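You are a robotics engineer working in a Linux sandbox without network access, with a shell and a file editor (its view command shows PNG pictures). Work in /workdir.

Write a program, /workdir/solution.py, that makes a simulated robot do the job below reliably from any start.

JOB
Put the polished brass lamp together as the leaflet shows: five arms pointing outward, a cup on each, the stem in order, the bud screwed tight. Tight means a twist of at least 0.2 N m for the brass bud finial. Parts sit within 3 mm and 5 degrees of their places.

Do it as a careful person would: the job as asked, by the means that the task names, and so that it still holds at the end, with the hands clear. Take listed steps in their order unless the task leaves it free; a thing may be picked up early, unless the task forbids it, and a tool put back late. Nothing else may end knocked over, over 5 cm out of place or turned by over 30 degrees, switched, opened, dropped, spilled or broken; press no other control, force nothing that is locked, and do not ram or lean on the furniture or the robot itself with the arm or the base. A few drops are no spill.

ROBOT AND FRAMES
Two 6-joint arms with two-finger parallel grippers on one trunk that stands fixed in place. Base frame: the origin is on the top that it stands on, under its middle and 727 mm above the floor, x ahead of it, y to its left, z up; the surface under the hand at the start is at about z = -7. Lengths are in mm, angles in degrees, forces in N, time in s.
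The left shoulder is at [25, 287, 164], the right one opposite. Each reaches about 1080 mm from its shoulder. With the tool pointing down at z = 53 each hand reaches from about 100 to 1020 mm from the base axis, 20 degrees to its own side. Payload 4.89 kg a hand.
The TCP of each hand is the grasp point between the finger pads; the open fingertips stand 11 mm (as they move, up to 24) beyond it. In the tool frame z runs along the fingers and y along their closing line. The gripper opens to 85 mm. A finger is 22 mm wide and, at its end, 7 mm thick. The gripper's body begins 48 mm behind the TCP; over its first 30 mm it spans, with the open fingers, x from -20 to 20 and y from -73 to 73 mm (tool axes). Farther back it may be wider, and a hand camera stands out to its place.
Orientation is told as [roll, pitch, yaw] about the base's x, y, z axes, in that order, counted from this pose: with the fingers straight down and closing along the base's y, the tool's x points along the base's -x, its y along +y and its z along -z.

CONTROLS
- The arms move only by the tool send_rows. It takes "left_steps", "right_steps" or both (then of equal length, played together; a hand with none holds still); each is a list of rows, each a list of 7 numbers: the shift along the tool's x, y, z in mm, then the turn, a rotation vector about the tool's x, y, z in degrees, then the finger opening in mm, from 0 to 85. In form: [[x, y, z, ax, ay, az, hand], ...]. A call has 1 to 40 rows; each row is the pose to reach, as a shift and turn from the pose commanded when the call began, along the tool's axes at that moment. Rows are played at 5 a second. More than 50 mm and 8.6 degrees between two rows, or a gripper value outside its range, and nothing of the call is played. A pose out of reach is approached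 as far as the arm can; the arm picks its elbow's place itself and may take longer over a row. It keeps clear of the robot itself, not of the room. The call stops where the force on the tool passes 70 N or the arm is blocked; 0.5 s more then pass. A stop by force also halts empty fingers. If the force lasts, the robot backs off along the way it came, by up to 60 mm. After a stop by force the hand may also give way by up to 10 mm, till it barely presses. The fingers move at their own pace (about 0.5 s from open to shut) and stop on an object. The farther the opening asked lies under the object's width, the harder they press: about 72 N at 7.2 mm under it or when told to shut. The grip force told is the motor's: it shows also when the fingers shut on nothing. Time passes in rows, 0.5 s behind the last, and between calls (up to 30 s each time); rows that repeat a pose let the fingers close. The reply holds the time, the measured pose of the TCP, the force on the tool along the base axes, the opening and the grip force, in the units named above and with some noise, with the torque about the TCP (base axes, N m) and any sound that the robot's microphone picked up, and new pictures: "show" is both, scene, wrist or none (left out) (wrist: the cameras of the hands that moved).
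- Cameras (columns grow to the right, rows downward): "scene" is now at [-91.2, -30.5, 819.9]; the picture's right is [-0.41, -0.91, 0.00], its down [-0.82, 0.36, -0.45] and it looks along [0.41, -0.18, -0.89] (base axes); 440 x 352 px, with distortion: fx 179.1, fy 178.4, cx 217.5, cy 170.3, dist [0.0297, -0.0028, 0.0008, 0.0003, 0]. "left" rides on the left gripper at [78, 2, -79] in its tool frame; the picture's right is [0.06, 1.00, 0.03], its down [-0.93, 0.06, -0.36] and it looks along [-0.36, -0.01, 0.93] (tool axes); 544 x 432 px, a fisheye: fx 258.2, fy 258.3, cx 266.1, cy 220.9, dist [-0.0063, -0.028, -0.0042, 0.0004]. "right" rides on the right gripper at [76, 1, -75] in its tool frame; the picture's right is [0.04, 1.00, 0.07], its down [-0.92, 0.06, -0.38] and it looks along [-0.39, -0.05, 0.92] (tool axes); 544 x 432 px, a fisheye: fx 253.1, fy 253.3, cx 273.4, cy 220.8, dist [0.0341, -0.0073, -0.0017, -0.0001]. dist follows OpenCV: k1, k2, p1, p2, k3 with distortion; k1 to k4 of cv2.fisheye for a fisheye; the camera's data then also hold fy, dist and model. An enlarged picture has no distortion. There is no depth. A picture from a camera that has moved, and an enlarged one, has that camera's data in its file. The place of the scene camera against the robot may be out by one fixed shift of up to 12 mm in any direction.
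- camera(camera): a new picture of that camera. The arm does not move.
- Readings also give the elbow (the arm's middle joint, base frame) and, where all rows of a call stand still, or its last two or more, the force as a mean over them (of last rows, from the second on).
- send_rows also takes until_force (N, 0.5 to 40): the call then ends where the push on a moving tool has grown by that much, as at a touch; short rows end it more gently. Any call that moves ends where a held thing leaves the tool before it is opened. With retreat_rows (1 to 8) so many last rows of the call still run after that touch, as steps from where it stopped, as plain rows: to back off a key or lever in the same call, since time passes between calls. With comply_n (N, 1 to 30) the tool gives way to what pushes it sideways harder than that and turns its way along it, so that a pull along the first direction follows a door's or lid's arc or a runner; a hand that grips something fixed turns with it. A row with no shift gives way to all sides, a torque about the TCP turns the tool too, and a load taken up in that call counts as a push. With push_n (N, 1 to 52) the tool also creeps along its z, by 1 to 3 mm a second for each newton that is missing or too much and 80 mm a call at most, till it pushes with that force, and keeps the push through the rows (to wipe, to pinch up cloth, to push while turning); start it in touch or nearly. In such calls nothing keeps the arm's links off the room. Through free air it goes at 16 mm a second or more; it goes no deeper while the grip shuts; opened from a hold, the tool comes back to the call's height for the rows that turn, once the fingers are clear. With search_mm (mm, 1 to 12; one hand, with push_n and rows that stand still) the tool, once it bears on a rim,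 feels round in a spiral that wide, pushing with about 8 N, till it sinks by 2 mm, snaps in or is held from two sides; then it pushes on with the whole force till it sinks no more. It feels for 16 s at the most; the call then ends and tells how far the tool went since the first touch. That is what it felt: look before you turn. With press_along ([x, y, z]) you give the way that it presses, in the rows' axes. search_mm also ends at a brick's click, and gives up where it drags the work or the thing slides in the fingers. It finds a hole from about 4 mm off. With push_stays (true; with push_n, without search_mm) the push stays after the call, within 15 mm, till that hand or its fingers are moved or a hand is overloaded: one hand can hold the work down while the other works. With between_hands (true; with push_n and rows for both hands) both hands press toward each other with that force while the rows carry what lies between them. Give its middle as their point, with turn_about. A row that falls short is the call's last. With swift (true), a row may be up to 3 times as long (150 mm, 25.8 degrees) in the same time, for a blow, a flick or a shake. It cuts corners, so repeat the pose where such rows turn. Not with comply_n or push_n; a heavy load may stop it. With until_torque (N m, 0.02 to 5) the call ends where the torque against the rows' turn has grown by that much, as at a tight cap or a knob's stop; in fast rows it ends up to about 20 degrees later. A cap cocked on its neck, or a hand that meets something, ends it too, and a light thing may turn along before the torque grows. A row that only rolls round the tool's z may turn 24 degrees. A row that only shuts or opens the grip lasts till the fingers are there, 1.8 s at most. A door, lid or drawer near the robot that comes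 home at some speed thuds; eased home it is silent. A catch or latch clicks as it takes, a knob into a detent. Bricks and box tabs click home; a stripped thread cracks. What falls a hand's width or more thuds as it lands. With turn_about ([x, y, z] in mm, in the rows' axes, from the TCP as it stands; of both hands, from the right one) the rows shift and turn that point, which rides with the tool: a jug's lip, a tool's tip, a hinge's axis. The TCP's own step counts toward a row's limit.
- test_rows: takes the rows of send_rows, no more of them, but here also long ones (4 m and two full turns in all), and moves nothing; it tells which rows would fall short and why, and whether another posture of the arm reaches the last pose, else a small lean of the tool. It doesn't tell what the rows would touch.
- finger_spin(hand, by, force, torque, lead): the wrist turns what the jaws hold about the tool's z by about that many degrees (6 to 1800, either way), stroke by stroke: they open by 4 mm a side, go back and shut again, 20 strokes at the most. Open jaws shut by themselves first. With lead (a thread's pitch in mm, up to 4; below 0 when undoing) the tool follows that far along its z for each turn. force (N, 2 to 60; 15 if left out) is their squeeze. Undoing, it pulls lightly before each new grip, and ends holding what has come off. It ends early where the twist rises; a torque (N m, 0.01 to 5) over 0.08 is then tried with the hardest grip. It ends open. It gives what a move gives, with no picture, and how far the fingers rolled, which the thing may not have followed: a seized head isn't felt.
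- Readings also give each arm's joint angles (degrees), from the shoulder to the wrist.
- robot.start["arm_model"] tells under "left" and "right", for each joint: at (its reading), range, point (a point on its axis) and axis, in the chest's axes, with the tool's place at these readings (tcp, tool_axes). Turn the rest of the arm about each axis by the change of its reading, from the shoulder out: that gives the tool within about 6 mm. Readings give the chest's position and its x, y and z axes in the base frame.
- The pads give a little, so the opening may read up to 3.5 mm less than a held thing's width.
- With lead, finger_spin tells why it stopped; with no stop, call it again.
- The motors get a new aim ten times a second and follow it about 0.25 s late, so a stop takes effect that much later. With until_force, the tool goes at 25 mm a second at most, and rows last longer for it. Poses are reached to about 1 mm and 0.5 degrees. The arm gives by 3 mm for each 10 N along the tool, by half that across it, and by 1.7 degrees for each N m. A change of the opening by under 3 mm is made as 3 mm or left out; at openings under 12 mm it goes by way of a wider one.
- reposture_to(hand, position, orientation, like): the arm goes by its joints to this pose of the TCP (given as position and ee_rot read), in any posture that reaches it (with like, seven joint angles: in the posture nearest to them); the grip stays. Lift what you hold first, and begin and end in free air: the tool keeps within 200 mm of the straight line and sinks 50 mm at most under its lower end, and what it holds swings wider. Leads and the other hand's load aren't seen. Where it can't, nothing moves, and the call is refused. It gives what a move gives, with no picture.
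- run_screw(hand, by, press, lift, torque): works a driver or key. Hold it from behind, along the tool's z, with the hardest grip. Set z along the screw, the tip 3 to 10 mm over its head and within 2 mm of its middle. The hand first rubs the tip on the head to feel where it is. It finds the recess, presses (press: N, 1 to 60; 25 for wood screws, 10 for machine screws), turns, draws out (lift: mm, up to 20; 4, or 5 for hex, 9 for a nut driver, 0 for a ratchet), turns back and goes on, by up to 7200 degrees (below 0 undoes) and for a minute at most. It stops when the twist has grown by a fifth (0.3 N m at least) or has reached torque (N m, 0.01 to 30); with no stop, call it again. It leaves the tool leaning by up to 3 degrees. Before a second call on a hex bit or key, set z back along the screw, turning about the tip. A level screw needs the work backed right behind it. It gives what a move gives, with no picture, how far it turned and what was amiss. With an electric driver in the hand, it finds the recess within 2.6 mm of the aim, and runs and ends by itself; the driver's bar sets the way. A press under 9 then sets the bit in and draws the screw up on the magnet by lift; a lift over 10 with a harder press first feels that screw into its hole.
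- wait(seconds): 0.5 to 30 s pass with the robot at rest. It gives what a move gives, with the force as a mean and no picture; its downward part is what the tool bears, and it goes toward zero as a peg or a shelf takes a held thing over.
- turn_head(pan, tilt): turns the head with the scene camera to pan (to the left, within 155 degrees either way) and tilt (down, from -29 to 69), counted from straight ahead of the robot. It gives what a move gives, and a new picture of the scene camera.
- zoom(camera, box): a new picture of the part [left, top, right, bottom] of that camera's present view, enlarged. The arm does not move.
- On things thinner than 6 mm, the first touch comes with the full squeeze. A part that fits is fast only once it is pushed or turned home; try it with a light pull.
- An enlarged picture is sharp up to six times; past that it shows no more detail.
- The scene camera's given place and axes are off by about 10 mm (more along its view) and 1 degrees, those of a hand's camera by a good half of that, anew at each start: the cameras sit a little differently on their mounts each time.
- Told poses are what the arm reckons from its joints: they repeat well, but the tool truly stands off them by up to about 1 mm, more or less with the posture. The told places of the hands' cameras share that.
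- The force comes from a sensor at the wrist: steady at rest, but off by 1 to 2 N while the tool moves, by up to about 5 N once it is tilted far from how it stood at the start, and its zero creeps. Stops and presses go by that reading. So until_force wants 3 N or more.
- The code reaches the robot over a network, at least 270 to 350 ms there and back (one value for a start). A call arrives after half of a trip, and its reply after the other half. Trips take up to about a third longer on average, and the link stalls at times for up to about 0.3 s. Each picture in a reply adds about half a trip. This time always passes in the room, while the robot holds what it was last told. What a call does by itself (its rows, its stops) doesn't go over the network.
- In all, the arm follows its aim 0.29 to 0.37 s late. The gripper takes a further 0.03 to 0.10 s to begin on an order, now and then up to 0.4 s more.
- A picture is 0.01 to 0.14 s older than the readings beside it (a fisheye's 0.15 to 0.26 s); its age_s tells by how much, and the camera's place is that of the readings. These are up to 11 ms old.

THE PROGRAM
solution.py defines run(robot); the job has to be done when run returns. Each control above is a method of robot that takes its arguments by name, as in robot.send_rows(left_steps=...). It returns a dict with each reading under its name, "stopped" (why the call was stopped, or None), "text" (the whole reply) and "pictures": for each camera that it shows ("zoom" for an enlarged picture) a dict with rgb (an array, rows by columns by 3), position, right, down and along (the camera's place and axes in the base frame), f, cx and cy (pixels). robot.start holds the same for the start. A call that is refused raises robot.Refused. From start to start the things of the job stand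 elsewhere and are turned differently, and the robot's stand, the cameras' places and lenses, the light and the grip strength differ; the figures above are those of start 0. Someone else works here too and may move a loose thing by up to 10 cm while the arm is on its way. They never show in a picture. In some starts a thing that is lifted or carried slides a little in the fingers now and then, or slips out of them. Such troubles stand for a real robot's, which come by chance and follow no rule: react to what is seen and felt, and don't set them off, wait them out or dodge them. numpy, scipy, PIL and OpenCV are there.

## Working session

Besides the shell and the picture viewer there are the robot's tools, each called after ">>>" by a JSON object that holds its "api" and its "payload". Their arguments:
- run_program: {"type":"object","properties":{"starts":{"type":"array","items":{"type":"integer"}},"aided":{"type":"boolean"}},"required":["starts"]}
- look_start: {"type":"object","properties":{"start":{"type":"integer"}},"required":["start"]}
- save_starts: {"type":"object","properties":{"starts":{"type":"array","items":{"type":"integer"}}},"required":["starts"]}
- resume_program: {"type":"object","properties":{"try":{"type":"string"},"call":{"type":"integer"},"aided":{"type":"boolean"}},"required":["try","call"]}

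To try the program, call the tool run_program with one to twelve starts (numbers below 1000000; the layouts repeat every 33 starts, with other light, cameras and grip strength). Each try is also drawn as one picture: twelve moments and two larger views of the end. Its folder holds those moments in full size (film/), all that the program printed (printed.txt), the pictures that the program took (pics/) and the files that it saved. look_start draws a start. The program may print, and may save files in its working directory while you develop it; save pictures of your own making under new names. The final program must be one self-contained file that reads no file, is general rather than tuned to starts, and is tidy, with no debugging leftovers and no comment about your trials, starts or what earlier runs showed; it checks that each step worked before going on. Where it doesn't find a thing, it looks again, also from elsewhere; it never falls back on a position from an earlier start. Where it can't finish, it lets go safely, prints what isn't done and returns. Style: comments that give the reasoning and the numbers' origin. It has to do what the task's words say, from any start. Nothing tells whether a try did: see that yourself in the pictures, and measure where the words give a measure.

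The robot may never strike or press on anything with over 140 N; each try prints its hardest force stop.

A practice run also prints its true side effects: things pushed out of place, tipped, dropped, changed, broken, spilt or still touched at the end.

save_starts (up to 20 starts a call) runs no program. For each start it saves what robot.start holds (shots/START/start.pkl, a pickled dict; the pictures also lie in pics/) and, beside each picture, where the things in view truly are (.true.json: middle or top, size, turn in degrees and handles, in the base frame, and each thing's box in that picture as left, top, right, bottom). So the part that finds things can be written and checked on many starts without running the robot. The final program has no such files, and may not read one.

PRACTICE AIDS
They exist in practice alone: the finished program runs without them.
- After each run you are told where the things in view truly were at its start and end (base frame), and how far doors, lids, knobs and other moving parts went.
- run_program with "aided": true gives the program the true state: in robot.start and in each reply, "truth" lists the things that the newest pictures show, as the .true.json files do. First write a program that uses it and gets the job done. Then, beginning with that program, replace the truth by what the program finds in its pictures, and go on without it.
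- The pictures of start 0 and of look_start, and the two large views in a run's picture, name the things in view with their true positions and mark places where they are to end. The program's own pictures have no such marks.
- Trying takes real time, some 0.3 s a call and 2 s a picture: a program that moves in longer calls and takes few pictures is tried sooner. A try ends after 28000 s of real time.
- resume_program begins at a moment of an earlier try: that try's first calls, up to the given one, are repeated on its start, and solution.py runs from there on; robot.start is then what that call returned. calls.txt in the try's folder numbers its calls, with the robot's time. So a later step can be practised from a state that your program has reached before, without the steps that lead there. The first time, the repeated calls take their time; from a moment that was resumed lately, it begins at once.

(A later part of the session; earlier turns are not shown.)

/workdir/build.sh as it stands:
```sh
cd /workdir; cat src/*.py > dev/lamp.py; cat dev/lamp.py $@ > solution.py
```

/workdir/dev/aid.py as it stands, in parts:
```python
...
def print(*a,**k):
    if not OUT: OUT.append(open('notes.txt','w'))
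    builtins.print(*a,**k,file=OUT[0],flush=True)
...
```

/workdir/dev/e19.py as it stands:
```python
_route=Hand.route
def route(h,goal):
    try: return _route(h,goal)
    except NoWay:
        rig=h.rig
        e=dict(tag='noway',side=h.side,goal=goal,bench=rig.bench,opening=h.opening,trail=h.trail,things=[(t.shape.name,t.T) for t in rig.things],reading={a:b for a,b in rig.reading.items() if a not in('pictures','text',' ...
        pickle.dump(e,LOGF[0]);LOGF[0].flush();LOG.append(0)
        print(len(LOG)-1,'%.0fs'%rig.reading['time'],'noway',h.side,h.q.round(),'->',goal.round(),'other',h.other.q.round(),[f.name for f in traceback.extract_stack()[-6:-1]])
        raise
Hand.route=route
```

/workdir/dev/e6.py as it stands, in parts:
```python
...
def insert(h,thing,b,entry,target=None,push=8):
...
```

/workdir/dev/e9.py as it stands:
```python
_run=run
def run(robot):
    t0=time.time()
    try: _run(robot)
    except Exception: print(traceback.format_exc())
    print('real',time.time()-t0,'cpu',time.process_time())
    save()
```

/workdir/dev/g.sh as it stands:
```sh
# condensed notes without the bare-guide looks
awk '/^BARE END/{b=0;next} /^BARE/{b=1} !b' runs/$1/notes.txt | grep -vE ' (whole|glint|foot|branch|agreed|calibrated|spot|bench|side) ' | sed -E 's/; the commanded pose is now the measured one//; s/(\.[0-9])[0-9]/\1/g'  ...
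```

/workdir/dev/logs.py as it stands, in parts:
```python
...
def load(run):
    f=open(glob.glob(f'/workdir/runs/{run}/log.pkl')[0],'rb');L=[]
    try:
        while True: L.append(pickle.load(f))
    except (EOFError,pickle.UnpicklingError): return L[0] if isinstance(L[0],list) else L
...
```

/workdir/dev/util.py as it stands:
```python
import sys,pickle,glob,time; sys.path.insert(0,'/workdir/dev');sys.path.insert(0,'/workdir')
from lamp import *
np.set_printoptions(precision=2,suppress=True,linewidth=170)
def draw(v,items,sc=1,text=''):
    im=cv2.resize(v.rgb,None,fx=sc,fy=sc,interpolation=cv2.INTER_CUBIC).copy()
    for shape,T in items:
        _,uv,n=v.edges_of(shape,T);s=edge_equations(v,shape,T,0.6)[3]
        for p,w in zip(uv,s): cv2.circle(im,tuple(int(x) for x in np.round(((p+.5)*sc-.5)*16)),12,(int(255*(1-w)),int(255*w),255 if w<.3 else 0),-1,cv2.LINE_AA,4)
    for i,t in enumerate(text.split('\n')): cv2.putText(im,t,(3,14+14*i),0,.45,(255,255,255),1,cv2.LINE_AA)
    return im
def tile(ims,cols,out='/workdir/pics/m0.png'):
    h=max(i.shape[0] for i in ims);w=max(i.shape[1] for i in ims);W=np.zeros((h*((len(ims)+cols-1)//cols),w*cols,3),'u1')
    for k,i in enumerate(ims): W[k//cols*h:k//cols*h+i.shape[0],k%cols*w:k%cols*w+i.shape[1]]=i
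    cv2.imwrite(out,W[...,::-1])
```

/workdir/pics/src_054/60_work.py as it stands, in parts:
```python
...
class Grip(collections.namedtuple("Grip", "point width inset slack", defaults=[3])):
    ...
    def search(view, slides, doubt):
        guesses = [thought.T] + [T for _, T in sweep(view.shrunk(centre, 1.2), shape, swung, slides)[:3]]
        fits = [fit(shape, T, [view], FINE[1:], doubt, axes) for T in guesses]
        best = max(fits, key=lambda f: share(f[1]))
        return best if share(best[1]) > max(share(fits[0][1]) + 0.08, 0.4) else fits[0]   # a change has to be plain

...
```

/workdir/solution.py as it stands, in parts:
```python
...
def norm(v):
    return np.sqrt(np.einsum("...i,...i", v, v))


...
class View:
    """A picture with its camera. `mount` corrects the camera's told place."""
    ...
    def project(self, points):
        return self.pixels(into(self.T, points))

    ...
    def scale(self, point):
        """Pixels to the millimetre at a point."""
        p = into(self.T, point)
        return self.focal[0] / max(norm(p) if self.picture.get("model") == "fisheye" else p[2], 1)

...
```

>>> {"api": "run_program", "payload": {"starts": [16507,16519,16525,16621,16501,16503,16505,16506,16511,16512,16515,16530]}}

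```text
start 16507: the program ran to its end; ended at 1289 s after 469 calls; force stops 0; side effects: none; picture: runs/054_start16507/film.png
truly, at the start (base frame, mm): branch lamp foot middle [244.0, -145.0, 138.0], turned 71.0 degrees; brass lamp arm middle [252.0, 111.0, 42.0], turned 84.0 degrees; brass lamp arm middle [307.0, 105.0, 43.0], turned 84.0 degrees; brass lamp arm middle [363.0, 99.0, 42.0], turned 84.0 degrees; brass lamp arm middle [419.0, 93.0, 42.0], turned 84.0 degrees; brass lamp arm middle [474.0, 87.0, 43.0], turned 84.0 degrees; small oil cup middle [96.0, 174.0, 9.0], turned -57.0 degrees; small oil cup middle [472.0, 169.0, 18.0], turned 138.0 degrees; small oil cup middle [417.0, -169.0, 18.0], turned -10.0 degrees; small oil cup middle [357.0, 10.0, 18.0], turned 141.0 degrees; small oil cup middle [183.0, -356.0, 18.0], turned 35.0 degrees; brass bell piece middle [388.0, 201.0, 18.0], turned 66.0 degrees; brass ball piece middle [415.0, 251.0, 19.0], turned 5.0 degrees; brass column middle [277.0, -290.0, 31.0], turned 70.0 degrees; large oil bowl middle [360.0, -472.0, 22.0], turned 55.0 degrees; brass collar middle [188.0, -281.0, 13.0], turned -147.0 degrees
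truly, at the end (base frame, mm): branch lamp foot middle [271.0, -112.0, 138.0], turned 70.0 degrees; brass lamp arm middle [204.0, -132.0, 107.0], turned -163.0 degrees; brass lamp arm middle [269.0, -182.0, 107.0], turned -92.0 degrees; brass lamp arm middle [337.0, -136.0, 107.0], turned -20.0 degrees; brass lamp arm middle [232.0, -55.0, 107.0], turned 124.0 degrees; brass lamp arm middle [314.0, -57.0, 107.0], turned 52.0 degrees; small oil cup middle [371.0, -148.0, 134.0], turned 38.0 degrees; small oil cup middle [268.0, -218.0, 134.0], turned -137.0 degrees; small oil cup middle [170.0, -142.0, 134.0], turned 0.0 degrees; small oil cup middle [212.0, -26.0, 134.0], turned 137.0 degrees; small oil cup middle [335.0, -29.0, 133.0], turned -9.0 degrees; brass bell piece middle [271.0, -113.0, 116.0], turned 33.0 degrees; brass ball piece middle [271.0, -112.0, 143.0], turned 95.0 degrees; brass column middle [272.0, -112.0, 183.0], turned 162.0 degrees; large oil bowl middle [271.0, -112.0, 226.0], turned 125.0 degrees; brass collar middle [271.0, -112.0, 251.0], turned -132.0 degrees
The lamp is together.

start 16519: the program ran to its end; ended at 1276 s after 449 calls; force stops 0; side effects: none; picture: runs/054_start16519/film.png
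truly, at the start (base frame, mm): branch lamp foot middle [336.0, -97.0, 140.0], turned 89.0 degrees; brass lamp arm middle [205.0, 112.0, 44.0], turned 98.0 degrees; brass lamp arm middle [260.0, 120.0, 44.0], turned 98.0 degrees; brass lamp arm middle [315.0, 128.0, 44.0], turned 98.0 degrees; brass lamp arm middle [371.0, 136.0, 44.0], turned 98.0 degrees; brass lamp arm middle [426.0, 144.0, 44.0], turned 98.0 degrees; small oil cup middle [156.0, 308.0, 14.0], turned 134.0 degrees; small oil cup middle [300.0, 287.0, 20.0], turned -96.0 degrees; small oil cup middle [396.0, 376.0, 11.0], turned -1.0 degrees; small oil cup middle [197.0, 25.0, 20.0], turned -38.0 degrees; small oil cup middle [423.0, 46.0, 20.0], turned -170.0 degrees; brass bell piece middle [225.0, -387.0, 16.0], turned 125.0 degrees; brass ball piece middle [411.0, 249.0, 21.0], turned -3.0 degrees; brass column middle [376.0, -345.0, 33.0], turned 116.0 degrees; large oil bowl middle [520.0, -451.0, 24.0], turned -123.0 degrees; brass collar middle [206.0, -234.0, 10.0], turned 168.0 degrees
truly, at the end (base frame, mm): branch lamp foot middle [336.0, -98.0, 140.0], turned 89.0 degrees; brass lamp arm middle [281.0, -56.0, 108.0], turned 143.0 degrees; brass lamp arm middle [279.0, -137.0, 108.0], turned -145.0 degrees; brass lamp arm middle [356.0, -164.0, 108.0], turned -73.0 degrees; brass lamp arm middle [406.0, -99.0, 108.0], turned -1.0 degrees; brass lamp arm middle [359.0, -32.0, 108.0], turned 71.0 degrees; small oil cup middle [371.0, 2.0, 135.0], turned 151.0 degrees; small oil cup middle [442.0, -100.0, 135.0], turned -151.0 degrees; small oil cup middle [252.0, -34.0, 135.0], turned -158.0 degrees; small oil cup middle [250.0, -159.0, 135.0], turned 96.0 degrees; small oil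 cup middle [367.0, -199.0, 135.0], turned 166.0 degrees; brass bell piece middle [336.0, -98.0, 118.0], turned 84.0 degrees; brass ball piece middle [336.0, -98.0, 145.0], turned 156.0 degrees; brass column middle [337.0, -97.0, 185.0], turned 156.0 degrees; large oil bowl middle [336.0, -98.0, 228.0], turned -76.0 degrees; brass collar middle [337.0, -98.0, 253.0], turned -160.0 degrees
Trouble: the fingers shut to 0 mm, which is not the cup's width.
The lamp is together.

start 16525: the program ran to its end; ended at 1176 s after 429 calls; force stops 0; side effects: none; picture: runs/054_start16525/film.png
truly, at the start (base frame, mm): branch lamp foot middle [337.0, -51.0, 141.0], turned 3.0 degrees; brass lamp arm middle [171.0, 107.0, 45.0], turned 101.0 degrees; brass lamp arm middle [226.0, 118.0, 45.0], turned 101.0 degrees; brass lamp arm middle [281.0, 129.0, 45.0], turned 101.0 degrees; brass lamp arm middle [336.0, 140.0, 46.0], turned 101.0 degrees; brass lamp arm middle [391.0, 151.0, 46.0], turned 101.0 degrees; small oil cup middle [39.0, 211.0, 12.0], turned 145.0 degrees; small oil cup middle [355.0, 312.0, 21.0], turned -123.0 degrees; small oil cup middle [287.0, 216.0, 21.0], turned -71.0 degrees; small oil cup middle [327.0, -453.0, 21.0], turned -159.0 degrees; small oil cup middle [388.0, 245.0, 21.0], turned -56.0 degrees; brass bell piece middle [222.0, 299.0, 21.0], turned 132.0 degrees; brass ball piece middle [526.0, -51.0, 13.0], turned -18.0 degrees; brass column middle [251.0, -305.0, 34.0], turned -106.0 degrees; large oil bowl middle [403.0, -416.0, 25.0], turned -102.0 degrees; brass collar middle [328.0, -370.0, 16.0], turned 177.0 degrees
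truly, at the end (base frame, mm): branch lamp foot middle [338.0, -51.0, 141.0], turned 3.0 degrees; brass lamp arm middle [295.0, 3.0, 109.0], turned 129.0 degrees; brass lamp arm middle [273.0, -75.0, 109.0], turned -159.0 degrees; brass lamp arm middle [341.0, -121.0, 109.0], turned -87.0 degrees; brass lamp arm middle [405.0, -70.0, 109.0], turned -15.0 degrees; brass lamp arm middle [377.0, 7.0, 109.0], turned 57.0 degrees; small oil cup middle [273.0, 31.0, 136.0], turned -43.0 degrees; small oil cup middle [440.0, -79.0, 136.0], turned 123.0 degrees; small oil cup middle [239.0, -88.0, 136.0], turned -90.0 degrees; small oil cup middle [397.0, 38.0, 136.0], turned -21.0 degrees; small oil cup middle [343.0, -156.0, 136.0], turned 47.0 degrees; brass bell piece middle [339.0, -51.0, 119.0], turned -127.0 degrees; brass ball piece middle [338.0, -51.0, 146.0], turned 8.0 degrees; brass column middle [338.0, -52.0, 186.0], turned 50.0 degrees; large oil bowl middle [338.0, -52.0, 229.0], turned -45.0 degrees; brass collar middle [338.0, -52.0, 254.0], turned -128.0 degrees
The lamp is together.

start 16621: the program ran to its end; ended at 1370 s after 466 calls; force stops 0; side effects: none; picture: runs/054_start16621/film.png
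truly, at the start (base frame, mm): branch lamp foot middle [247.0, -57.0, 134.0], turned -70.0 degrees; brass lamp arm middle [108.0, 122.0, 38.0], turned 102.0 degrees; brass lamp arm middle [163.0, 133.0, 38.0], turned 102.0 degrees; brass lamp arm middle [218.0, 144.0, 38.0], turned 102.0 degrees; brass lamp arm middle [272.0, 156.0, 38.0], turned 102.0 degrees; brass lamp arm middle [327.0, 167.0, 38.0], turned 102.0 degrees; small oil cup middle [73.0, 226.0, 14.0], turned -63.0 degrees; small oil cup middle [50.0, 81.0, 7.0], turned 93.0 degrees; small oil cup middle [108.0, 2.0, 14.0], turned -103.0 degrees; small oil cup middle [434.0, -190.0, 14.0], turned -11.0 degrees; small oil cup middle [184.0, 250.0, 14.0], turned 46.0 degrees; brass bell piece middle [188.0, -341.0, 14.0], turned -104.0 degrees; brass ball piece middle [287.0, 323.0, 15.0], turned -53.0 degrees; brass column middle [215.0, -230.0, 27.0], turned -14.0 degrees; large oil bowl middle [467.0, -331.0, 18.0], turned 101.0 degrees; brass collar middle [390.0, -444.0, 9.0], turned 5.0 degrees
truly, at the end (base frame, mm): branch lamp foot middle [247.0, -57.0, 134.0], turned -70.0 degrees; brass lamp arm middle [204.0, -3.0, 102.0], turned 128.0 degrees; brass lamp arm middle [314.0, -76.0, 102.0], turned -16.0 degrees; brass lamp arm middle [250.0, -127.0, 102.0], turned -88.0 degrees; brass lamp arm middle [182.0, -81.0, 102.0], turned -160.0 degrees; brass lamp arm middle [285.0, 1.0, 102.0], turned 56.0 degrees; small oil cup middle [148.0, -94.0, 129.0], turned 118.0 degrees; small oil cup middle [182.0, 26.0, 129.0], turned -97.0 degrees; small oil cup middle [252.0, -162.0, 129.0], turned -81.0 degrees; small oil cup middle [349.0, -85.0, 129.0], turned 74.0 degrees; small oil cup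 middle [305.0, 30.0, 129.0], turned 172.0 degrees; brass bell piece middle [247.0, -57.0, 112.0], turned -129.0 degrees; brass ball piece middle [248.0, -57.0, 139.0], turned 71.0 degrees; large oil bowl middle [247.0, -57.0, 221.0], turned 146.0 degrees; brass collar middle [247.0, -57.0, 246.0], turned 60.0 degrees; brass bud finial middle [247.0, -57.0, 286.0], turned 180.0 degrees
Trouble: the fingers shut to 0 mm, which is not the bell's width.
The lamp is together.

start 16501: the program ran to its end; ended at 1203 s after 440 calls; force stops 0; side effects: none; picture: runs/054_start16501/film.png
truly, at the start (base frame, mm): branch lamp foot middle [235.0, -19.0, 140.0], turned -75.0 degrees; brass lamp arm middle [197.0, 221.0, 45.0], turned 98.0 degrees; brass lamp arm middle [252.0, 229.0, 45.0], turned 98.0 degrees; brass lamp arm middle [307.0, 237.0, 44.0], turned 98.0 degrees; brass lamp arm middle [363.0, 245.0, 44.0], turned 98.0 degrees; brass lamp arm middle [418.0, 253.0, 44.0], turned 98.0 degrees; small oil cup middle [98.0, 286.0, 11.0], turned 32.0 degrees; small oil cup middle [262.0, -335.0, 20.0], turned 30.0 degrees; small oil cup middle [396.0, 412.0, 20.0], turned 56.0 degrees; small oil cup middle [241.0, 438.0, 14.0], turned 119.0 degrees; small oil cup middle [383.0, 338.0, 20.0], turned -146.0 degrees; brass bell piece middle [288.0, 328.0, 20.0], turned 160.0 degrees; brass ball piece middle [365.0, 135.0, 21.0], turned 49.0 degrees; brass column middle [157.0, -127.0, 13.0], turned 98.0 degrees; large oil bowl middle [414.0, -237.0, 24.0], turned 22.0 degrees; brass collar middle [515.0, -224.0, 15.0], turned -91.0 degrees
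truly, at the end (base frame, mm): branch lamp foot middle [235.0, -19.0, 140.0], turned -75.0 degrees; brass lamp arm middle [232.0, -88.0, 109.0], turned -93.0 degrees; brass lamp arm middle [301.0, -43.0, 109.0], turned -21.0 degrees; brass lamp arm middle [168.0, -37.0, 109.0], turned -165.0 degrees; brass lamp arm middle [279.0, 35.0, 109.0], turned 51.0 degrees; brass lamp arm middle [198.0, 39.0, 109.0], turned 123.0 degrees; small oil cup middle [301.0, 63.0, 135.0], turned 173.0 degrees; small oil cup middle [134.0, -47.0, 135.0], turned 130.0 degrees; small oil cup middle [334.0, -56.0, 135.0], turned -65.0 degrees; small oil cup middle [178.0, 70.0, 135.0], turned -137.0 degrees; small oil cup middle [230.0, -124.0, 135.0], turned -149.0 degrees; brass bell piece middle [235.0, -19.0, 118.0], turned 132.0 degrees; brass ball piece middle [235.0, -19.0, 145.0], turned 68.0 degrees; large oil bowl middle [235.0, -18.0, 228.0], turned 61.0 degrees; brass collar middle [236.0, -18.0, 253.0], turned -41.0 degrees; brass bud finial middle [235.0, -19.0, 292.0], turned -175.0 degrees
Trouble: the fingers shut to 0 mm, which is not the bell's width.
The lamp is together.

start 16503: the program ran to its end; ended at 1281 s after 444 calls; force stops 0; side effects: none; picture: runs/054_start16503/film.png
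truly, at the start (base frame, mm): branch lamp foot middle [314.0, -148.0, 136.0], turned 17.0 degrees; brass lamp arm middle [159.0, 102.0, 40.0], turned 97.0 degrees; brass lamp arm middle [214.0, 108.0, 40.0], turned 97.0 degrees; brass lamp arm middle [270.0, 116.0, 40.0], turned 97.0 degrees; brass lamp arm middle [326.0, 122.0, 40.0], turned 97.0 degrees; brass lamp arm middle [381.0, 129.0, 40.0], turned 97.0 degrees; small oil cup middle [55.0, 187.0, 7.0], turned -37.0 degrees; small oil cup middle [253.0, 284.0, 16.0], turned 54.0 degrees; small oil cup middle [416.0, -48.0, 16.0], turned 131.0 degrees; small oil cup middle [346.0, 282.0, 16.0], turned -107.0 degrees; small oil cup middle [310.0, -15.0, 16.0], turned -4.0 degrees; brass bell piece middle [174.0, -384.0, 14.0], turned -29.0 degrees; brass ball piece middle [166.0, -63.0, 17.0], turned -98.0 degrees; brass column middle [325.0, -396.0, 29.0], turned 50.0 degrees; large oil bowl middle [455.0, -473.0, 20.0], turned -178.0 degrees; brass collar middle [181.0, -145.0, 11.0], turned -83.0 degrees
truly, at the end (base frame, mm): branch lamp foot middle [315.0, -147.0, 136.0], turned 17.0 degrees; brass lamp arm middle [337.0, -82.0, 104.0], turned 71.0 degrees; brass lamp arm middle [384.0, -149.0, 104.0], turned -1.0 degrees; brass lamp arm middle [335.0, -214.0, 104.0], turned -73.0 degrees; brass lamp arm middle [258.0, -187.0, 104.0], turned -145.0 degrees; brass lamp arm middle [259.0, -106.0, 104.0], turned 143.0 degrees; small oil cup middle [349.0, -48.0, 131.0], turned 143.0 degrees; small oil cup middle [420.0, -149.0, 131.0], turned -87.0 degrees; small oil cup middle [346.0, -248.0, 131.0], turned 148.0 degrees; small oil cup middle [229.0, -208.0, 131.0], turned -122.0 degrees; small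 oil cup middle [230.0, -84.0, 131.0], turned 9.0 degrees; brass bell piece middle [315.0, -147.0, 114.0], turned -91.0 degrees; brass ball piece middle [315.0, -147.0, 141.0], turned 61.0 degrees; brass column middle [315.0, -147.0, 181.0], turned 89.0 degrees; large oil bowl middle [315.0, -147.0, 223.0], turned -129.0 degrees; brass collar middle [315.0, -147.0, 248.0], turned -94.0 degrees
Trouble: the fingers shut to 0 mm, which is not the cup's width.
The lamp is together.

start 16505: the program ran to its end; ended at 1181 s after 414 calls; force stops 0; side effects: none; picture: runs/054_start16505/film.png
truly, at the start (base frame, mm): branch lamp foot middle [251.0, -73.0, 135.0], turned -41.0 degrees; brass lamp arm middle [159.0, 164.0, 39.0], turned 98.0 degrees; brass lamp arm middle [214.0, 172.0, 39.0], turned 98.0 degrees; brass lamp arm middle [269.0, 180.0, 39.0], turned 98.0 degrees; brass lamp arm middle [325.0, 187.0, 40.0], turned 98.0 degrees; brass lamp arm middle [380.0, 196.0, 39.0], turned 98.0 degrees; small oil cup middle [400.0, -92.0, 15.0], turned 154.0 degrees; small oil cup middle [278.0, 342.0, 15.0], turned -3.0 degrees; small oil cup middle [245.0, 68.0, 15.0], turned 95.0 degrees; small oil cup middle [337.0, 324.0, 15.0], turned -80.0 degrees; brass bell piece middle [198.0, 292.0, 15.0], turned -21.0 degrees; brass ball piece middle [228.0, -288.0, 16.0], turned 59.0 degrees; brass column middle [396.0, -421.0, 28.0], turned -54.0 degrees; large oil bowl middle [410.0, -340.0, 19.0], turned -115.0 degrees; brass collar middle [487.0, -322.0, 10.0], turned -4.0 degrees; brass bud finial middle [354.0, -244.0, 17.0], turned 161.0 degrees
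truly, at the end (base frame, mm): branch lamp foot middle [252.0, -73.0, 135.0], turned -41.0 degrees; brass lamp arm middle [319.0, -57.0, 103.0], turned 13.0 degrees; brass lamp arm middle [287.0, -132.0, 103.0], turned -59.0 degrees; brass lamp arm middle [206.0, -125.0, 104.0], turned -131.0 degrees; brass lamp arm middle [188.0, -45.0, 104.0], turned 157.0 degrees; brass lamp arm middle [258.0, -4.0, 103.0], turned 85.0 degrees; small oil cup middle [261.0, 32.0, 130.0], turned -54.0 degrees; small oil cup middle [306.0, -164.0, 130.0], turned 135.0 degrees; small oil cup middle [355.0, -50.0, 130.0], turned 40.0 degrees; small oil cup middle [155.0, -32.0, 130.0], turned 142.0 degrees; small oil cup middle [182.0, -152.0, 130.0], turned -152.0 degrees; brass bell piece middle [252.0, -73.0, 113.0], turned -17.0 degrees; brass ball piece middle [252.0, -72.0, 140.0], turned 91.0 degrees; brass column middle [251.0, -73.0, 180.0], turned 6.0 degrees; large oil bowl middle [252.0, -72.0, 223.0], turned -82.0 degrees; brass collar middle [252.0, -73.0, 248.0], turned 48.0 degrees
Trouble: the bowl is no longer where it was seen.
The lamp is together.

start 16506: the program ran to its end; ended at 2650 s after 839 calls; force stops 0; side effects: none; picture: runs/054_start16506/film.png
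truly, at the start (base frame, mm): branch lamp foot middle [263.0, 510.0, 135.0], turned 79.0 degrees; brass lamp arm middle [311.0, 766.0, 38.0], turned 76.0 degrees; brass lamp arm middle [365.0, 752.0, 38.0], turned 76.0 degrees; brass lamp arm middle [419.0, 739.0, 38.0], turned 76.0 degrees; brass lamp arm middle [474.0, 725.0, 38.0], turned 76.0 degrees; brass lamp arm middle [528.0, 711.0, 38.0], turned 76.0 degrees; small oil cup middle [171.0, 883.0, 6.0], turned 113.0 degrees; small oil cup middle [412.0, 879.0, 15.0], turned -2.0 degrees; small oil cup middle [173.0, 275.0, 15.0], turned -76.0 degrees; small oil cup middle [504.0, 920.0, 8.0], turned 145.0 degrees; small oil cup middle [568.0, 839.0, 15.0], turned -72.0 degrees; brass bell piece middle [272.0, 675.0, 15.0], turned -129.0 degrees; brass ball piece middle [549.0, 555.0, 7.0], turned 61.0 degrees; brass column middle [244.0, 138.0, 28.0], turned -130.0 degrees; large oil bowl middle [357.0, 172.0, 19.0], turned -1.0 degrees; brass collar middle [262.0, 168.0, 10.0], turned 150.0 degrees
truly, at the end (base frame, mm): branch lamp foot middle [372.0, 459.0, 135.0], turned 79.0 degrees; brass lamp arm middle [309.0, 430.0, 103.0], turned -155.0 degrees; brass lamp arm middle [325.0, 511.0, 103.0], turned 133.0 degrees; brass lamp arm middle [406.0, 520.0, 103.0], turned 61.0 degrees; brass lamp arm middle [381.0, 390.0, 103.0], turned -83.0 degrees; brass lamp arm middle [441.0, 446.0, 103.0], turned -11.0 degrees; small oil cup middle [171.0, 883.0, 6.0], turned 113.0 degrees; small oil cup middle [277.0, 415.0, 130.0], turned -37.0 degrees; small oil cup middle [476.0, 440.0, 130.0], turned -24.0 degrees; small oil cup middle [301.0, 537.0, 130.0], turned -125.0 degrees; small oil cup middle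 [385.0, 355.0, 130.0], turned -14.0 degrees; brass bell piece middle [373.0, 459.0, 112.0], turned -130.0 degrees; brass ball piece middle [372.0, 459.0, 139.0], turned -137.0 degrees; brass column middle [373.0, 459.0, 179.0], turned -71.0 degrees; large oil bowl middle [372.0, 459.0, 222.0], turned 45.0 degrees; brass collar middle [372.0, 459.0, 247.0], turned -151.0 degrees
Trouble: the lamp did not stand as was thought.
Trouble: the arm cannot be got at.
Trouble: the cup cannot be got at.
Trouble: the cup cannot be got at.
Trouble: the cup cannot be got at.
Trouble: the cup cannot be got at.
Trouble: the cup cannot be got at.
Trouble: the cup cannot be got at.
Trouble: the cup cannot be got at.
Trouble: the cup cannot be got at.
Trouble: the cup cannot be got at.
Trouble: the cup cannot be got at.
Trouble: the cup cannot be got at.
Trouble: the cup cannot be got at.
Trouble: the cup cannot be got at.
Trouble: the cup cannot be got at.
Giving up, as it failed too often. Not put on: cup.

start 16511: the program ran to its end; ended at 1383 s after 507 calls; force stops 0; side effects: none; picture: runs/054_start16511/film.png
truly, at the start (base frame, mm): branch lamp foot middle [483.0, 484.0, 140.0], turned -130.0 degrees; brass lamp arm middle [456.0, 659.0, 44.0], turned 60.0 degrees; brass lamp arm middle [504.0, 631.0, 44.0], turned 60.0 degrees; brass lamp arm middle [553.0, 602.0, 44.0], turned 60.0 degrees; brass lamp arm middle [601.0, 574.0, 44.0], turned 60.0 degrees; brass lamp arm middle [649.0, 546.0, 44.0], turned 60.0 degrees; small oil cup middle [341.0, 827.0, 10.0], turned -40.0 degrees; small oil cup middle [592.0, 753.0, 19.0], turned 33.0 degrees; small oil cup middle [730.0, 673.0, 19.0], turned 157.0 degrees; small oil cup middle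 [239.0, 239.0, 19.0], turned 141.0 degrees; small oil cup middle [579.0, 698.0, 19.0], turned 5.0 degrees; brass bell piece middle [390.0, 592.0, 19.0], turned 82.0 degrees; brass ball piece middle [590.0, 440.0, 20.0], turned -85.0 degrees; brass column middle [327.0, 154.0, 32.0], turned -61.0 degrees; large oil bowl middle [416.0, 95.0, 23.0], turned 172.0 degrees; brass collar middle [285.0, 415.0, 14.0], turned 167.0 degrees
truly, at the end (base frame, mm): branch lamp foot middle [484.0, 484.0, 140.0], turned -117.0 degrees; brass lamp arm middle [553.0, 495.0, 108.0], turned 10.0 degrees; brass lamp arm middle [516.0, 422.0, 108.0], turned -63.0 degrees; brass lamp arm middle [435.0, 434.0, 108.0], turned -135.0 degrees; brass lamp arm middle [422.0, 515.0, 108.0], turned 153.0 degrees; brass lamp arm middle [494.0, 552.0, 108.0], turned 82.0 degrees; small oil cup middle [588.0, 501.0, 135.0], turned -21.0 degrees; small oil cup middle [410.0, 408.0, 135.0], turned 139.0 degrees; small oil cup middle [389.0, 531.0, 135.0], turned 37.0 degrees; small oil cup middle [499.0, 588.0, 135.0], turned -58.0 degrees; small oil cup middle [533.0, 390.0, 135.0], turned 52.0 degrees; brass bell piece middle [484.0, 483.0, 117.0], turned 121.0 degrees; brass ball piece middle [484.0, 483.0, 144.0], turned 104.0 degrees; brass column middle [484.0, 483.0, 184.0], turned 5.0 degrees; large oil bowl middle [484.0, 483.0, 227.0], turned -119.0 degrees; brass collar middle [484.0, 483.0, 252.0], turned 96.0 degrees
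Trouble: the arm slipped out of the fingers.
Trouble: the arm slipped out of the fingers.
The lamp is together.

start 16512: the program ran to its end; ended at 1147 s after 425 calls; force stops 0; side effects: none; picture: runs/054_start16512/film.png
truly, at the start (base frame, mm): branch lamp foot middle [214.0, -69.0, 140.0], turned -117.0 degrees; brass lamp arm middle [267.0, 163.0, 45.0], turned 82.0 degrees; brass lamp arm middle [323.0, 155.0, 45.0], turned 82.0 degrees; brass lamp arm middle [378.0, 147.0, 45.0], turned 82.0 degrees; brass lamp arm middle [434.0, 139.0, 45.0], turned 82.0 degrees; brass lamp arm middle [489.0, 131.0, 45.0], turned 82.0 degrees; small oil cup middle [295.0, 283.0, 20.0], turned 149.0 degrees; small oil cup middle [359.0, 280.0, 20.0], turned 99.0 degrees; small oil cup middle [303.0, 66.0, 20.0], turned 138.0 degrees; small oil cup middle [483.0, -81.0, 20.0], turned -127.0 degrees; small oil cup middle [420.0, 308.0, 20.0], turned 109.0 degrees; brass bell piece middle [120.0, -296.0, 11.0], turned 4.0 degrees; brass ball piece middle [527.0, 272.0, 21.0], turned 168.0 degrees; brass column middle [276.0, -281.0, 33.0], turned -4.0 degrees; large oil bowl middle [389.0, -309.0, 24.0], turned 57.0 degrees; brass collar middle [370.0, 37.0, 15.0], turned 123.0 degrees
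truly, at the end (base frame, mm): branch lamp foot middle [214.0, -69.0, 140.0], turned -116.0 degrees; brass lamp arm middle [246.0, -131.0, 109.0], turned -63.0 degrees; brass lamp arm middle [166.0, -119.0, 109.0], turned -135.0 degrees; brass lamp arm middle [283.0, -58.0, 109.0], turned 10.0 degrees; brass lamp arm middle [152.0, -38.0, 108.0], turned 154.0 degrees; brass lamp arm middle [225.0, -1.0, 108.0], turned 82.0 degrees; small oil cup middle [230.0, 35.0, 135.0], turned 22.0 degrees; small oil cup middle [120.0, -22.0, 135.0], turned -158.0 degrees; small oil cup middle [141.0, -145.0, 135.0], turned 150.0 degrees; small oil cup middle [263.0, -163.0, 135.0], turned -37.0 degrees; small oil cup middle [318.0, -52.0, 135.0], turned -43.0 degrees; brass bell piece middle [214.0, -69.0, 118.0], turned -84.0 degrees; brass ball piece middle [215.0, -70.0, 145.0], turned -73.0 degrees; large oil bowl middle [215.0, -69.0, 228.0], turned 106.0 degrees; brass collar middle [214.0, -69.0, 253.0], turned 105.0 degrees; brass bud finial middle [214.0, -69.0, 292.0], turned -155.0 degrees
The lamp is together.

start 16515: the program ran to its end; ended at 1346 s after 470 calls; force stops 0; side effects: none; picture: runs/054_start16515/film.png
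truly, at the start (base frame, mm): branch lamp foot middle [299.0, -200.0, 139.0], turned -106.0 degrees; brass lamp arm middle [211.0, 83.0, 43.0], turned 89.0 degrees; brass lamp arm middle [267.0, 82.0, 43.0], turned 89.0 degrees; brass lamp arm middle [323.0, 81.0, 43.0], turned 89.0 degrees; brass lamp arm middle [379.0, 79.0, 43.0], turned 89.0 degrees; brass lamp arm middle [435.0, 78.0, 43.0], turned 89.0 degrees; small oil cup middle [187.0, 167.0, 19.0], turned -108.0 degrees; small oil cup middle [269.0, 241.0, 19.0], turned -160.0 degrees; small oil cup middle [439.0, 173.0, 19.0], turned 105.0 degrees; small oil cup middle [286.0, -36.0, 19.0], turned 129.0 degrees; small oil cup middle [244.0, -532.0, 19.0], turned -106.0 degrees; brass bell piece middle [441.0, -356.0, 19.0], turned -133.0 degrees; brass ball piece middle [363.0, 216.0, 20.0], turned 119.0 degrees; brass column middle [171.0, -358.0, 32.0], turned 39.0 degrees; large oil bowl middle [307.0, -405.0, 23.0], turned -31.0 degrees; brass collar middle [428.0, -470.0, 14.0], turned -26.0 degrees
truly, at the end (base frame, mm): branch lamp foot middle [357.0, -191.0, 139.0], turned -106.0 degrees; brass lamp arm middle [355.0, -122.0, 108.0], turned 92.0 degrees; brass lamp arm middle [422.0, -167.0, 108.0], turned 20.0 degrees; brass lamp arm middle [400.0, -246.0, 108.0], turned -52.0 degrees; brass lamp arm middle [319.0, -249.0, 108.0], turned -124.0 degrees; brass lamp arm middle [290.0, -172.0, 108.0], turned 164.0 degrees; small oil cup middle [423.0, -274.0, 134.0], turned -110.0 degrees; small oil cup middle [457.0, -154.0, 134.0], turned 90.0 degrees; small oil cup middle [299.0, -279.0, 134.0], turned 160.0 degrees; small oil cup middle [256.0, -163.0, 134.0], turned 173.0 degrees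; small oil cup middle [353.0, -86.0, 134.0], turned -14.0 degrees; brass bell piece middle [358.0, -191.0, 117.0], turned -151.0 degrees; brass ball piece middle [357.0, -191.0, 144.0], turned -110.0 degrees; brass column middle [357.0, -191.0, 184.0], turned 110.0 degrees; large oil bowl middle [357.0, -191.0, 227.0], turned 99.0 degrees; brass collar middle [358.0, -191.0, 252.0], turned 14.0 degrees
The lamp is together.

start 16530: the program ran to its end; ended at 1308 s after 468 calls; force stops 0; side effects: none; picture: runs/054_start16530/film.png
truly, at the start (base frame, mm): branch lamp foot middle [224.0, -141.0, 134.0], turned -163.0 degrees; brass lamp arm middle [182.0, 70.0, 38.0], turned 96.0 degrees; brass lamp arm middle [237.0, 76.0, 38.0], turned 98.0 degrees; brass lamp arm middle [293.0, 82.0, 38.0], turned 96.0 degrees; brass lamp arm middle [349.0, 88.0, 38.0], turned 96.0 degrees; brass lamp arm middle [405.0, 94.0, 38.0], turned 96.0 degrees; small oil cup middle [74.0, 187.0, 5.0], turned -25.0 degrees; small oil cup middle [247.0, -504.0, 14.0], turned -80.0 degrees; small oil cup middle [313.0, -28.0, 14.0], turned 2.0 degrees; small oil cup middle [351.0, 184.0, 14.0], turned 116.0 degrees; small oil cup middle [397.0, -169.0, 14.0], turned 178.0 degrees; brass bell piece middle [270.0, 202.0, 14.0], turned -157.0 degrees; brass ball piece middle [334.0, 245.0, 15.0], turned -162.0 degrees; brass column middle [246.0, -384.0, 27.0], turned 124.0 degrees; large oil bowl middle [391.0, -459.0, 18.0], turned 179.0 degrees; brass collar middle [215.0, -281.0, 9.0], turned 127.0 degrees
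truly, at the end (base frame, mm): branch lamp foot middle [297.0, -127.0, 134.0], turned -163.0 degrees; brass lamp arm middle [354.0, -87.0, 102.0], turned 36.0 degrees; brass lamp arm middle [353.0, -169.0, 102.0], turned -36.0 degrees; brass lamp arm middle [275.0, -193.0, 102.0], turned -109.0 degrees; brass lamp arm middle [228.0, -127.0, 102.0], turned 179.0 degrees; brass lamp arm middle [276.0, -61.0, 102.0], turned 108.0 degrees; small oil cup middle [382.0, -190.0, 129.0], turned 48.0 degrees; small oil cup middle [383.0, -66.0, 129.0], turned 5.0 degrees; small oil cup middle [192.0, -127.0, 129.0], turned 49.0 degrees; small oil cup middle [264.0, -227.0, 129.0], turned 108.0 degrees; small oil cup middle [265.0, -27.0, 129.0], turned 26.0 degrees; brass bell piece middle [297.0, -127.0, 112.0], turned 176.0 degrees; brass ball piece middle [297.0, -127.0, 139.0], turned -7.0 degrees; brass column middle [298.0, -127.0, 179.0], turned -122.0 degrees; large oil bowl middle [298.0, -128.0, 221.0], turned -117.0 degrees; brass collar middle [297.0, -128.0, 246.0], turned 50.0 degrees
The lamp is together.
```

View /workdir/runs/054_start16506/film.png

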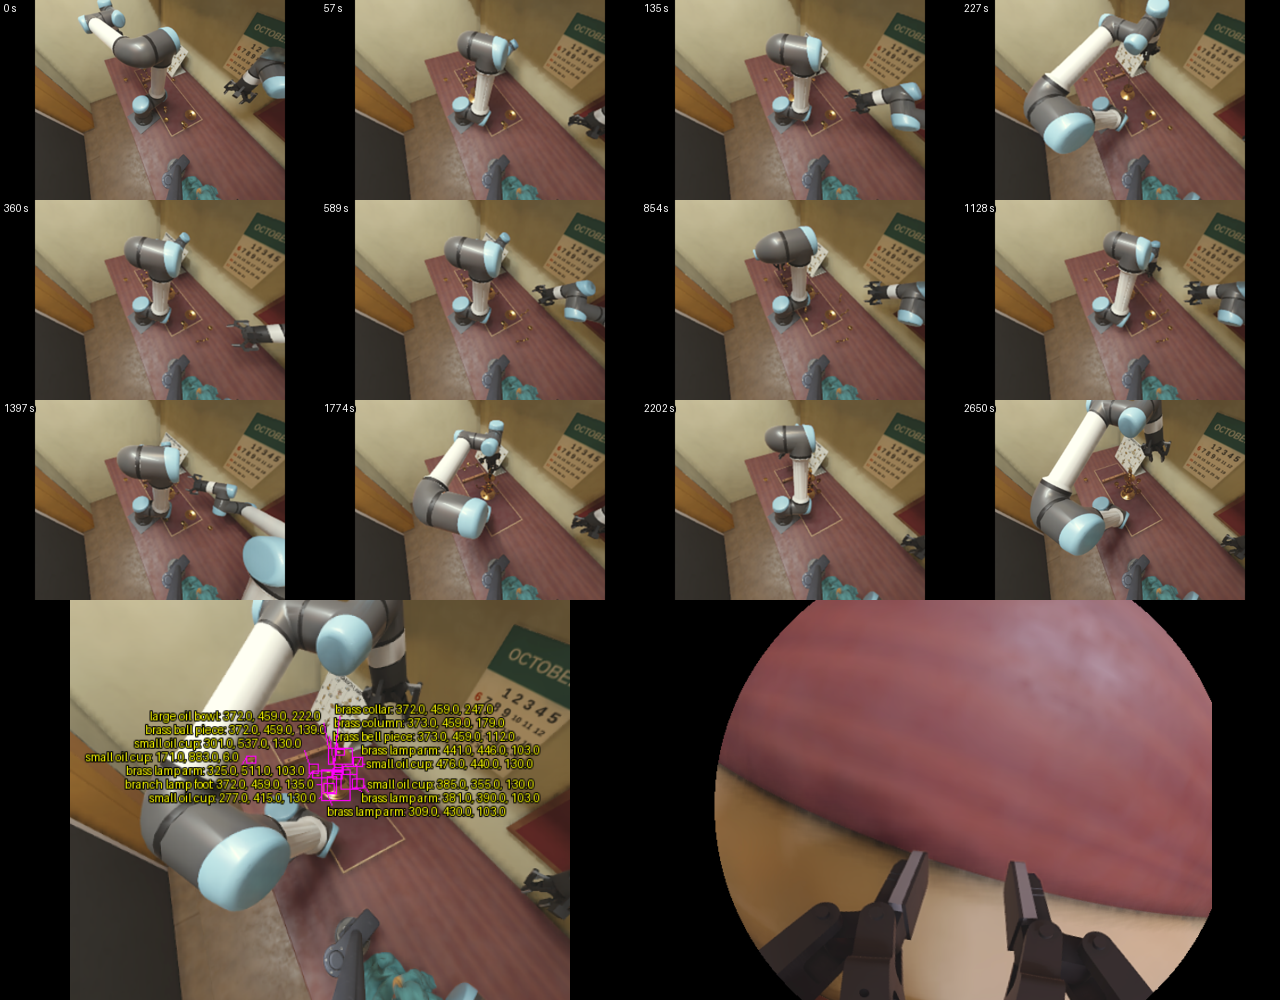

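```bash
cd /workdir; sh build.sh dev/aid.py dev/e19.py dev/e9.py; python3 - <<'E'
import glob,re
print([d for d in sorted(glob.glob('runs/0*_start*')) if int(re.search(r'start(\d+)',d)[1])%33==6])
E
```

```text
['runs/007_start6', 'runs/012_start6', 'runs/013_start6', 'runs/016_start6', 'runs/017_start39', 'runs/021_start39', 'runs/034_start72', 'runs/036_start336', 'runs/036_start72', 'runs/037_start72', 'runs/040_start369', 'runs/047_start6606', 'runs/049_start9906', 'runs/054_start16506']
```

>>> {"api": "run_program", "payload": {"starts": [16506]}}

```text
start 16506: the program ran to its end; ended at 1169 s after 430 calls; force stops 0; side effects: none; picture: runs/055_start16506/film.png
truly, at the start (base frame, mm): branch lamp foot middle [263.0, 510.0, 135.0], turned 79.0 degrees; brass lamp arm middle [311.0, 766.0, 38.0], turned 76.0 degrees; brass lamp arm middle [365.0, 752.0, 38.0], turned 76.0 degrees; brass lamp arm middle [419.0, 739.0, 38.0], turned 76.0 degrees; brass lamp arm middle [474.0, 725.0, 38.0], turned 76.0 degrees; brass lamp arm middle [528.0, 711.0, 38.0], turned 76.0 degrees; small oil cup middle [171.0, 883.0, 6.0], turned 113.0 degrees; small oil cup middle [412.0, 879.0, 15.0], turned -2.0 degrees; small oil cup middle [173.0, 275.0, 15.0], turned -76.0 degrees; small oil cup middle [504.0, 920.0, 8.0], turned 145.0 degrees; small oil cup middle [568.0, 839.0, 15.0], turned -72.0 degrees; brass bell piece middle [272.0, 675.0, 15.0], turned -129.0 degrees; brass ball piece middle [549.0, 555.0, 7.0], turned 61.0 degrees; brass column middle [244.0, 138.0, 28.0], turned -130.0 degrees; large oil bowl middle [357.0, 172.0, 19.0], turned -1.0 degrees; brass collar middle [262.0, 168.0, 10.0], turned 150.0 degrees
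truly, at the end (base frame, mm): branch lamp foot middle [415.0, 524.0, 135.0], turned 78.0 degrees; brass lamp arm middle [450.0, 584.0, 103.0], turned 60.0 degrees; brass lamp arm middle [368.0, 575.0, 103.0], turned 132.0 degrees; brass lamp arm middle [352.0, 495.0, 103.0], turned -156.0 degrees; brass lamp arm middle [423.0, 455.0, 103.0], turned -84.0 degrees; brass lamp arm middle [483.0, 510.0, 103.0], turned -12.0 degrees; small oil cup middle [518.0, 503.0, 130.0], turned -169.0 degrees; small oil cup middle [319.0, 480.0, 130.0], turned -118.0 degrees; small oil cup middle [467.0, 615.0, 130.0], turned 114.0 degrees; small oil cup middle [344.0, 601.0, 130.0], turned 3.0 degrees; small oil cup middle [427.0, 419.0, 130.0], turned -16.0 degrees; brass bell piece middle [416.0, 523.0, 112.0], turned 158.0 degrees; brass ball piece middle [415.0, 523.0, 139.0], turned -92.0 degrees; brass column middle [414.0, 524.0, 179.0], turned -61.0 degrees; large oil bowl middle [416.0, 524.0, 222.0], turned 58.0 degrees; brass collar middle [415.0, 524.0, 247.0], turned -151.0 degrees
```

```bash
cd /workdir; cp pics/final_054.py solution.py; head -c 600 runs/054_start16506/calls.txt; echo; cat > dev/t56.py <<'E'
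# which pictures of a run look at given places
import sys,glob,json;sys.path.insert(0,'dev')
from logs import *
d='runs/054_start16506'
P={'old':(263,510,85),'aim':(415,524,85),'end':(372,459,85)}
calls=[l.split() for l in open(d+'/calls.txt') if len(l.split())>3]
zt=[c[:3] for c in calls if c[3]=='zoom']
F=sorted(glob.glob(d+'/pics/*_zoom.json'));n=0
for f,c in zip(F,zt):
    pic=json.load(open(f));pic['rgb']=cv2.imread(f[:-4]+'png')[...,::-1].copy();v=View(pic)
    off={k:round(float(norm(v.project(np.array(p,float))-np.array(v.size)/2)/v.scale(np.array(p,float)))) for k,p in P.items()}
    if min(off.values())<25 and n<16: print(f[-13:],c,off);n+=1
E
python3 dev/t56.py; sh dev/g.sh 055_start16506 170 | grep -E "Trouble|refound|lifted|lamp |noway" | head -20
```

```text
1 3.2 s send_rows
2 4.8 s send_rows
3 7.8 s send_rows
4 8.1 s camera
5 9.4 s zoom
6 12.7 s send_rows
7 13.0 s zoom
8 16.0 s send_rows
9 16.3 s zoom
10 18.9 s send_rows
11 19.3 s zoom
12 23.1 s send_rows
13 23.4 s zoom
14 28.0 s send_rows
15 28.3 s zoom
16 32.3 s send_rows
17 32.7 s zoom
18 38.5 s send_rows
19 38.8 s zoom
20 44.3 s send_rows
21 44.6 s zoom
22 50.5 s send_rows
23 53.5 s send_rows
24 56.6 s send_rows
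25 56.9 s zoom
26 57.7 s zoom
27 58.4 s zoom
28 59.1 s zoom
29 59.9 s zoom
30 63.0 s send_rows
31 63.4 s camera
32 63.9 s zoom
33 67.4 s zoom
34 70.8 s zoom
35 74.2 s zoom
36 77.8 s 
006_zoom.json ['5', '9.4', 's'] {'old': 14, 'aim': 166, 'end': 142}
008_zoom.json ['7', '13.0', 's'] {'old': 14, 'aim': 155, 'end': 122}
011_zoom.json ['9', '16.3', 's'] {'old': 18, 'aim': 149, 'end': 119}
014_zoom.json ['11', '19.3', 's'] {'old': 17, 'aim': 162, 'end': 114}
016_zoom.json ['13', '23.4', 's'] {'old': 12, 'aim': 125, 'end': 105}
019_zoom.json ['15', '28.3', 's'] {'old': 5, 'aim': 159, 'end': 124}
021_zoom.json ['17', '32.7', 's'] {'old': 8, 'aim': 153, 'end': 98}
024_zoom.json ['19', '38.8', 's'] {'old': 5, 'aim': 129, 'end': 100}
027_zoom.json ['21', '44.6', 's'] {'old': 8, 'aim': 151, 'end': 121}
082_zoom.json ['62', '174.8', 's'] {'old': 7, 'aim': 145, 'end': 112}
112_zoom.json ['88', '239.5', 's'] {'old': 109, 'aim': 69, 'end': 2}
116_zoom.json ['91', '246.5', 's'] {'old': 118, 'aim': 38, 'end': 24}
119_zoom.json ['94', '250.9', 's'] {'old': 114, 'aim': 59, 'end': 4}
409_zoom.json ['357', '1204.5', 's'] {'old': 142, 'aim': 72, 'end': 12}
431_zoom.json ['378', '1268.1', 's'] {'old': 76, 'aim': 72, 'end': 5}
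456_zoom.json ['402', '1327.5', 's'] {'old': 86, 'aim': 81, 'end': 5}
Trouble: the ball slipped out of the fingers.
53 177s lamp best=foot [262.8 510.7 1.0 t0.0 h-10.9] moved=[-0.3 -0.0 0.0] share=0.8 n=585
55 184s lifted F=[0.1 -0.2 -10.9] z=11.7
56 202s refound best=foot [415.1 523.6 1.0 t0.0 h-11.4] moved=[-0.0 -0.1 0.0] share=0.81
62 238s lamp best=foot [414.9 523.8 1.2 t0.0 h-11.4] moved=[-0.2 0.2 0.1] share=0.83 n=374
70 296s lamp best=foot [415.3 524.0 1.2 t0.0 h-11.5] moved=[0.4 0.2 0.0] share=0.88 n=353
78 342s lamp best=foot [414.5 523.5 1.3 t0.0 h-11.1] moved=[-0.7 -0.4 0.0] share=0.88 n=333
86 383s lamp best=foot [415.0 523.7 1.3 t0.0 h-11.5] moved=[0.5 0.1 0.0] share=0.79 n=224
94 434s lamp best=foot [414.6 523.5 1.3 t0.0 h-11.5] moved=[-0.4 -0.2 0.0] share=0.83 n=191
101 477s lamp best=foot [415.0 523.7 1.3 t0.0 h-11.5] moved=[0.4 0.1 -0.0] share=0.84 n=272
108 537s lamp best=foot [414.8 523.7 1.3 t0.0 h-11.5] moved=[-0.2 0.0 0.0] share=0.8 n=329
115 586s lamp best=foot [415.1 523.7 1.4 t0.0 h-11.5] moved=[0.3 -0.0 0.0] share=0.74 n=425
124 640s lamp best=foot [414.9 523.5 1.4 t0.0 h-11.5] moved=[-0.2 -0.1 0.0] share=0.83 n=321
133 689s lamp best=foot [415.0 523.6 1.4 t0.0 h-11.5] moved=[0.0 0.0 0.0] share=0.73 n=283
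140 747s lamp best=foot [415.4 523.3 1.4 t0.0 h-11.5] moved=[0.4 -0.2 -0.0] share=0.73 n=27
142 772s lamp best=foot [414.7 523.8 1.4 t0.0 h-11.5] moved=[-0.7 0.4 -0.0] share=0.8 n=256
146 950s refound best=foot [415.1 523.7 1.4 t0.0 h-11.5] moved=[0.4 -0.0 0.0] share=0.74
The lamp is together.
```

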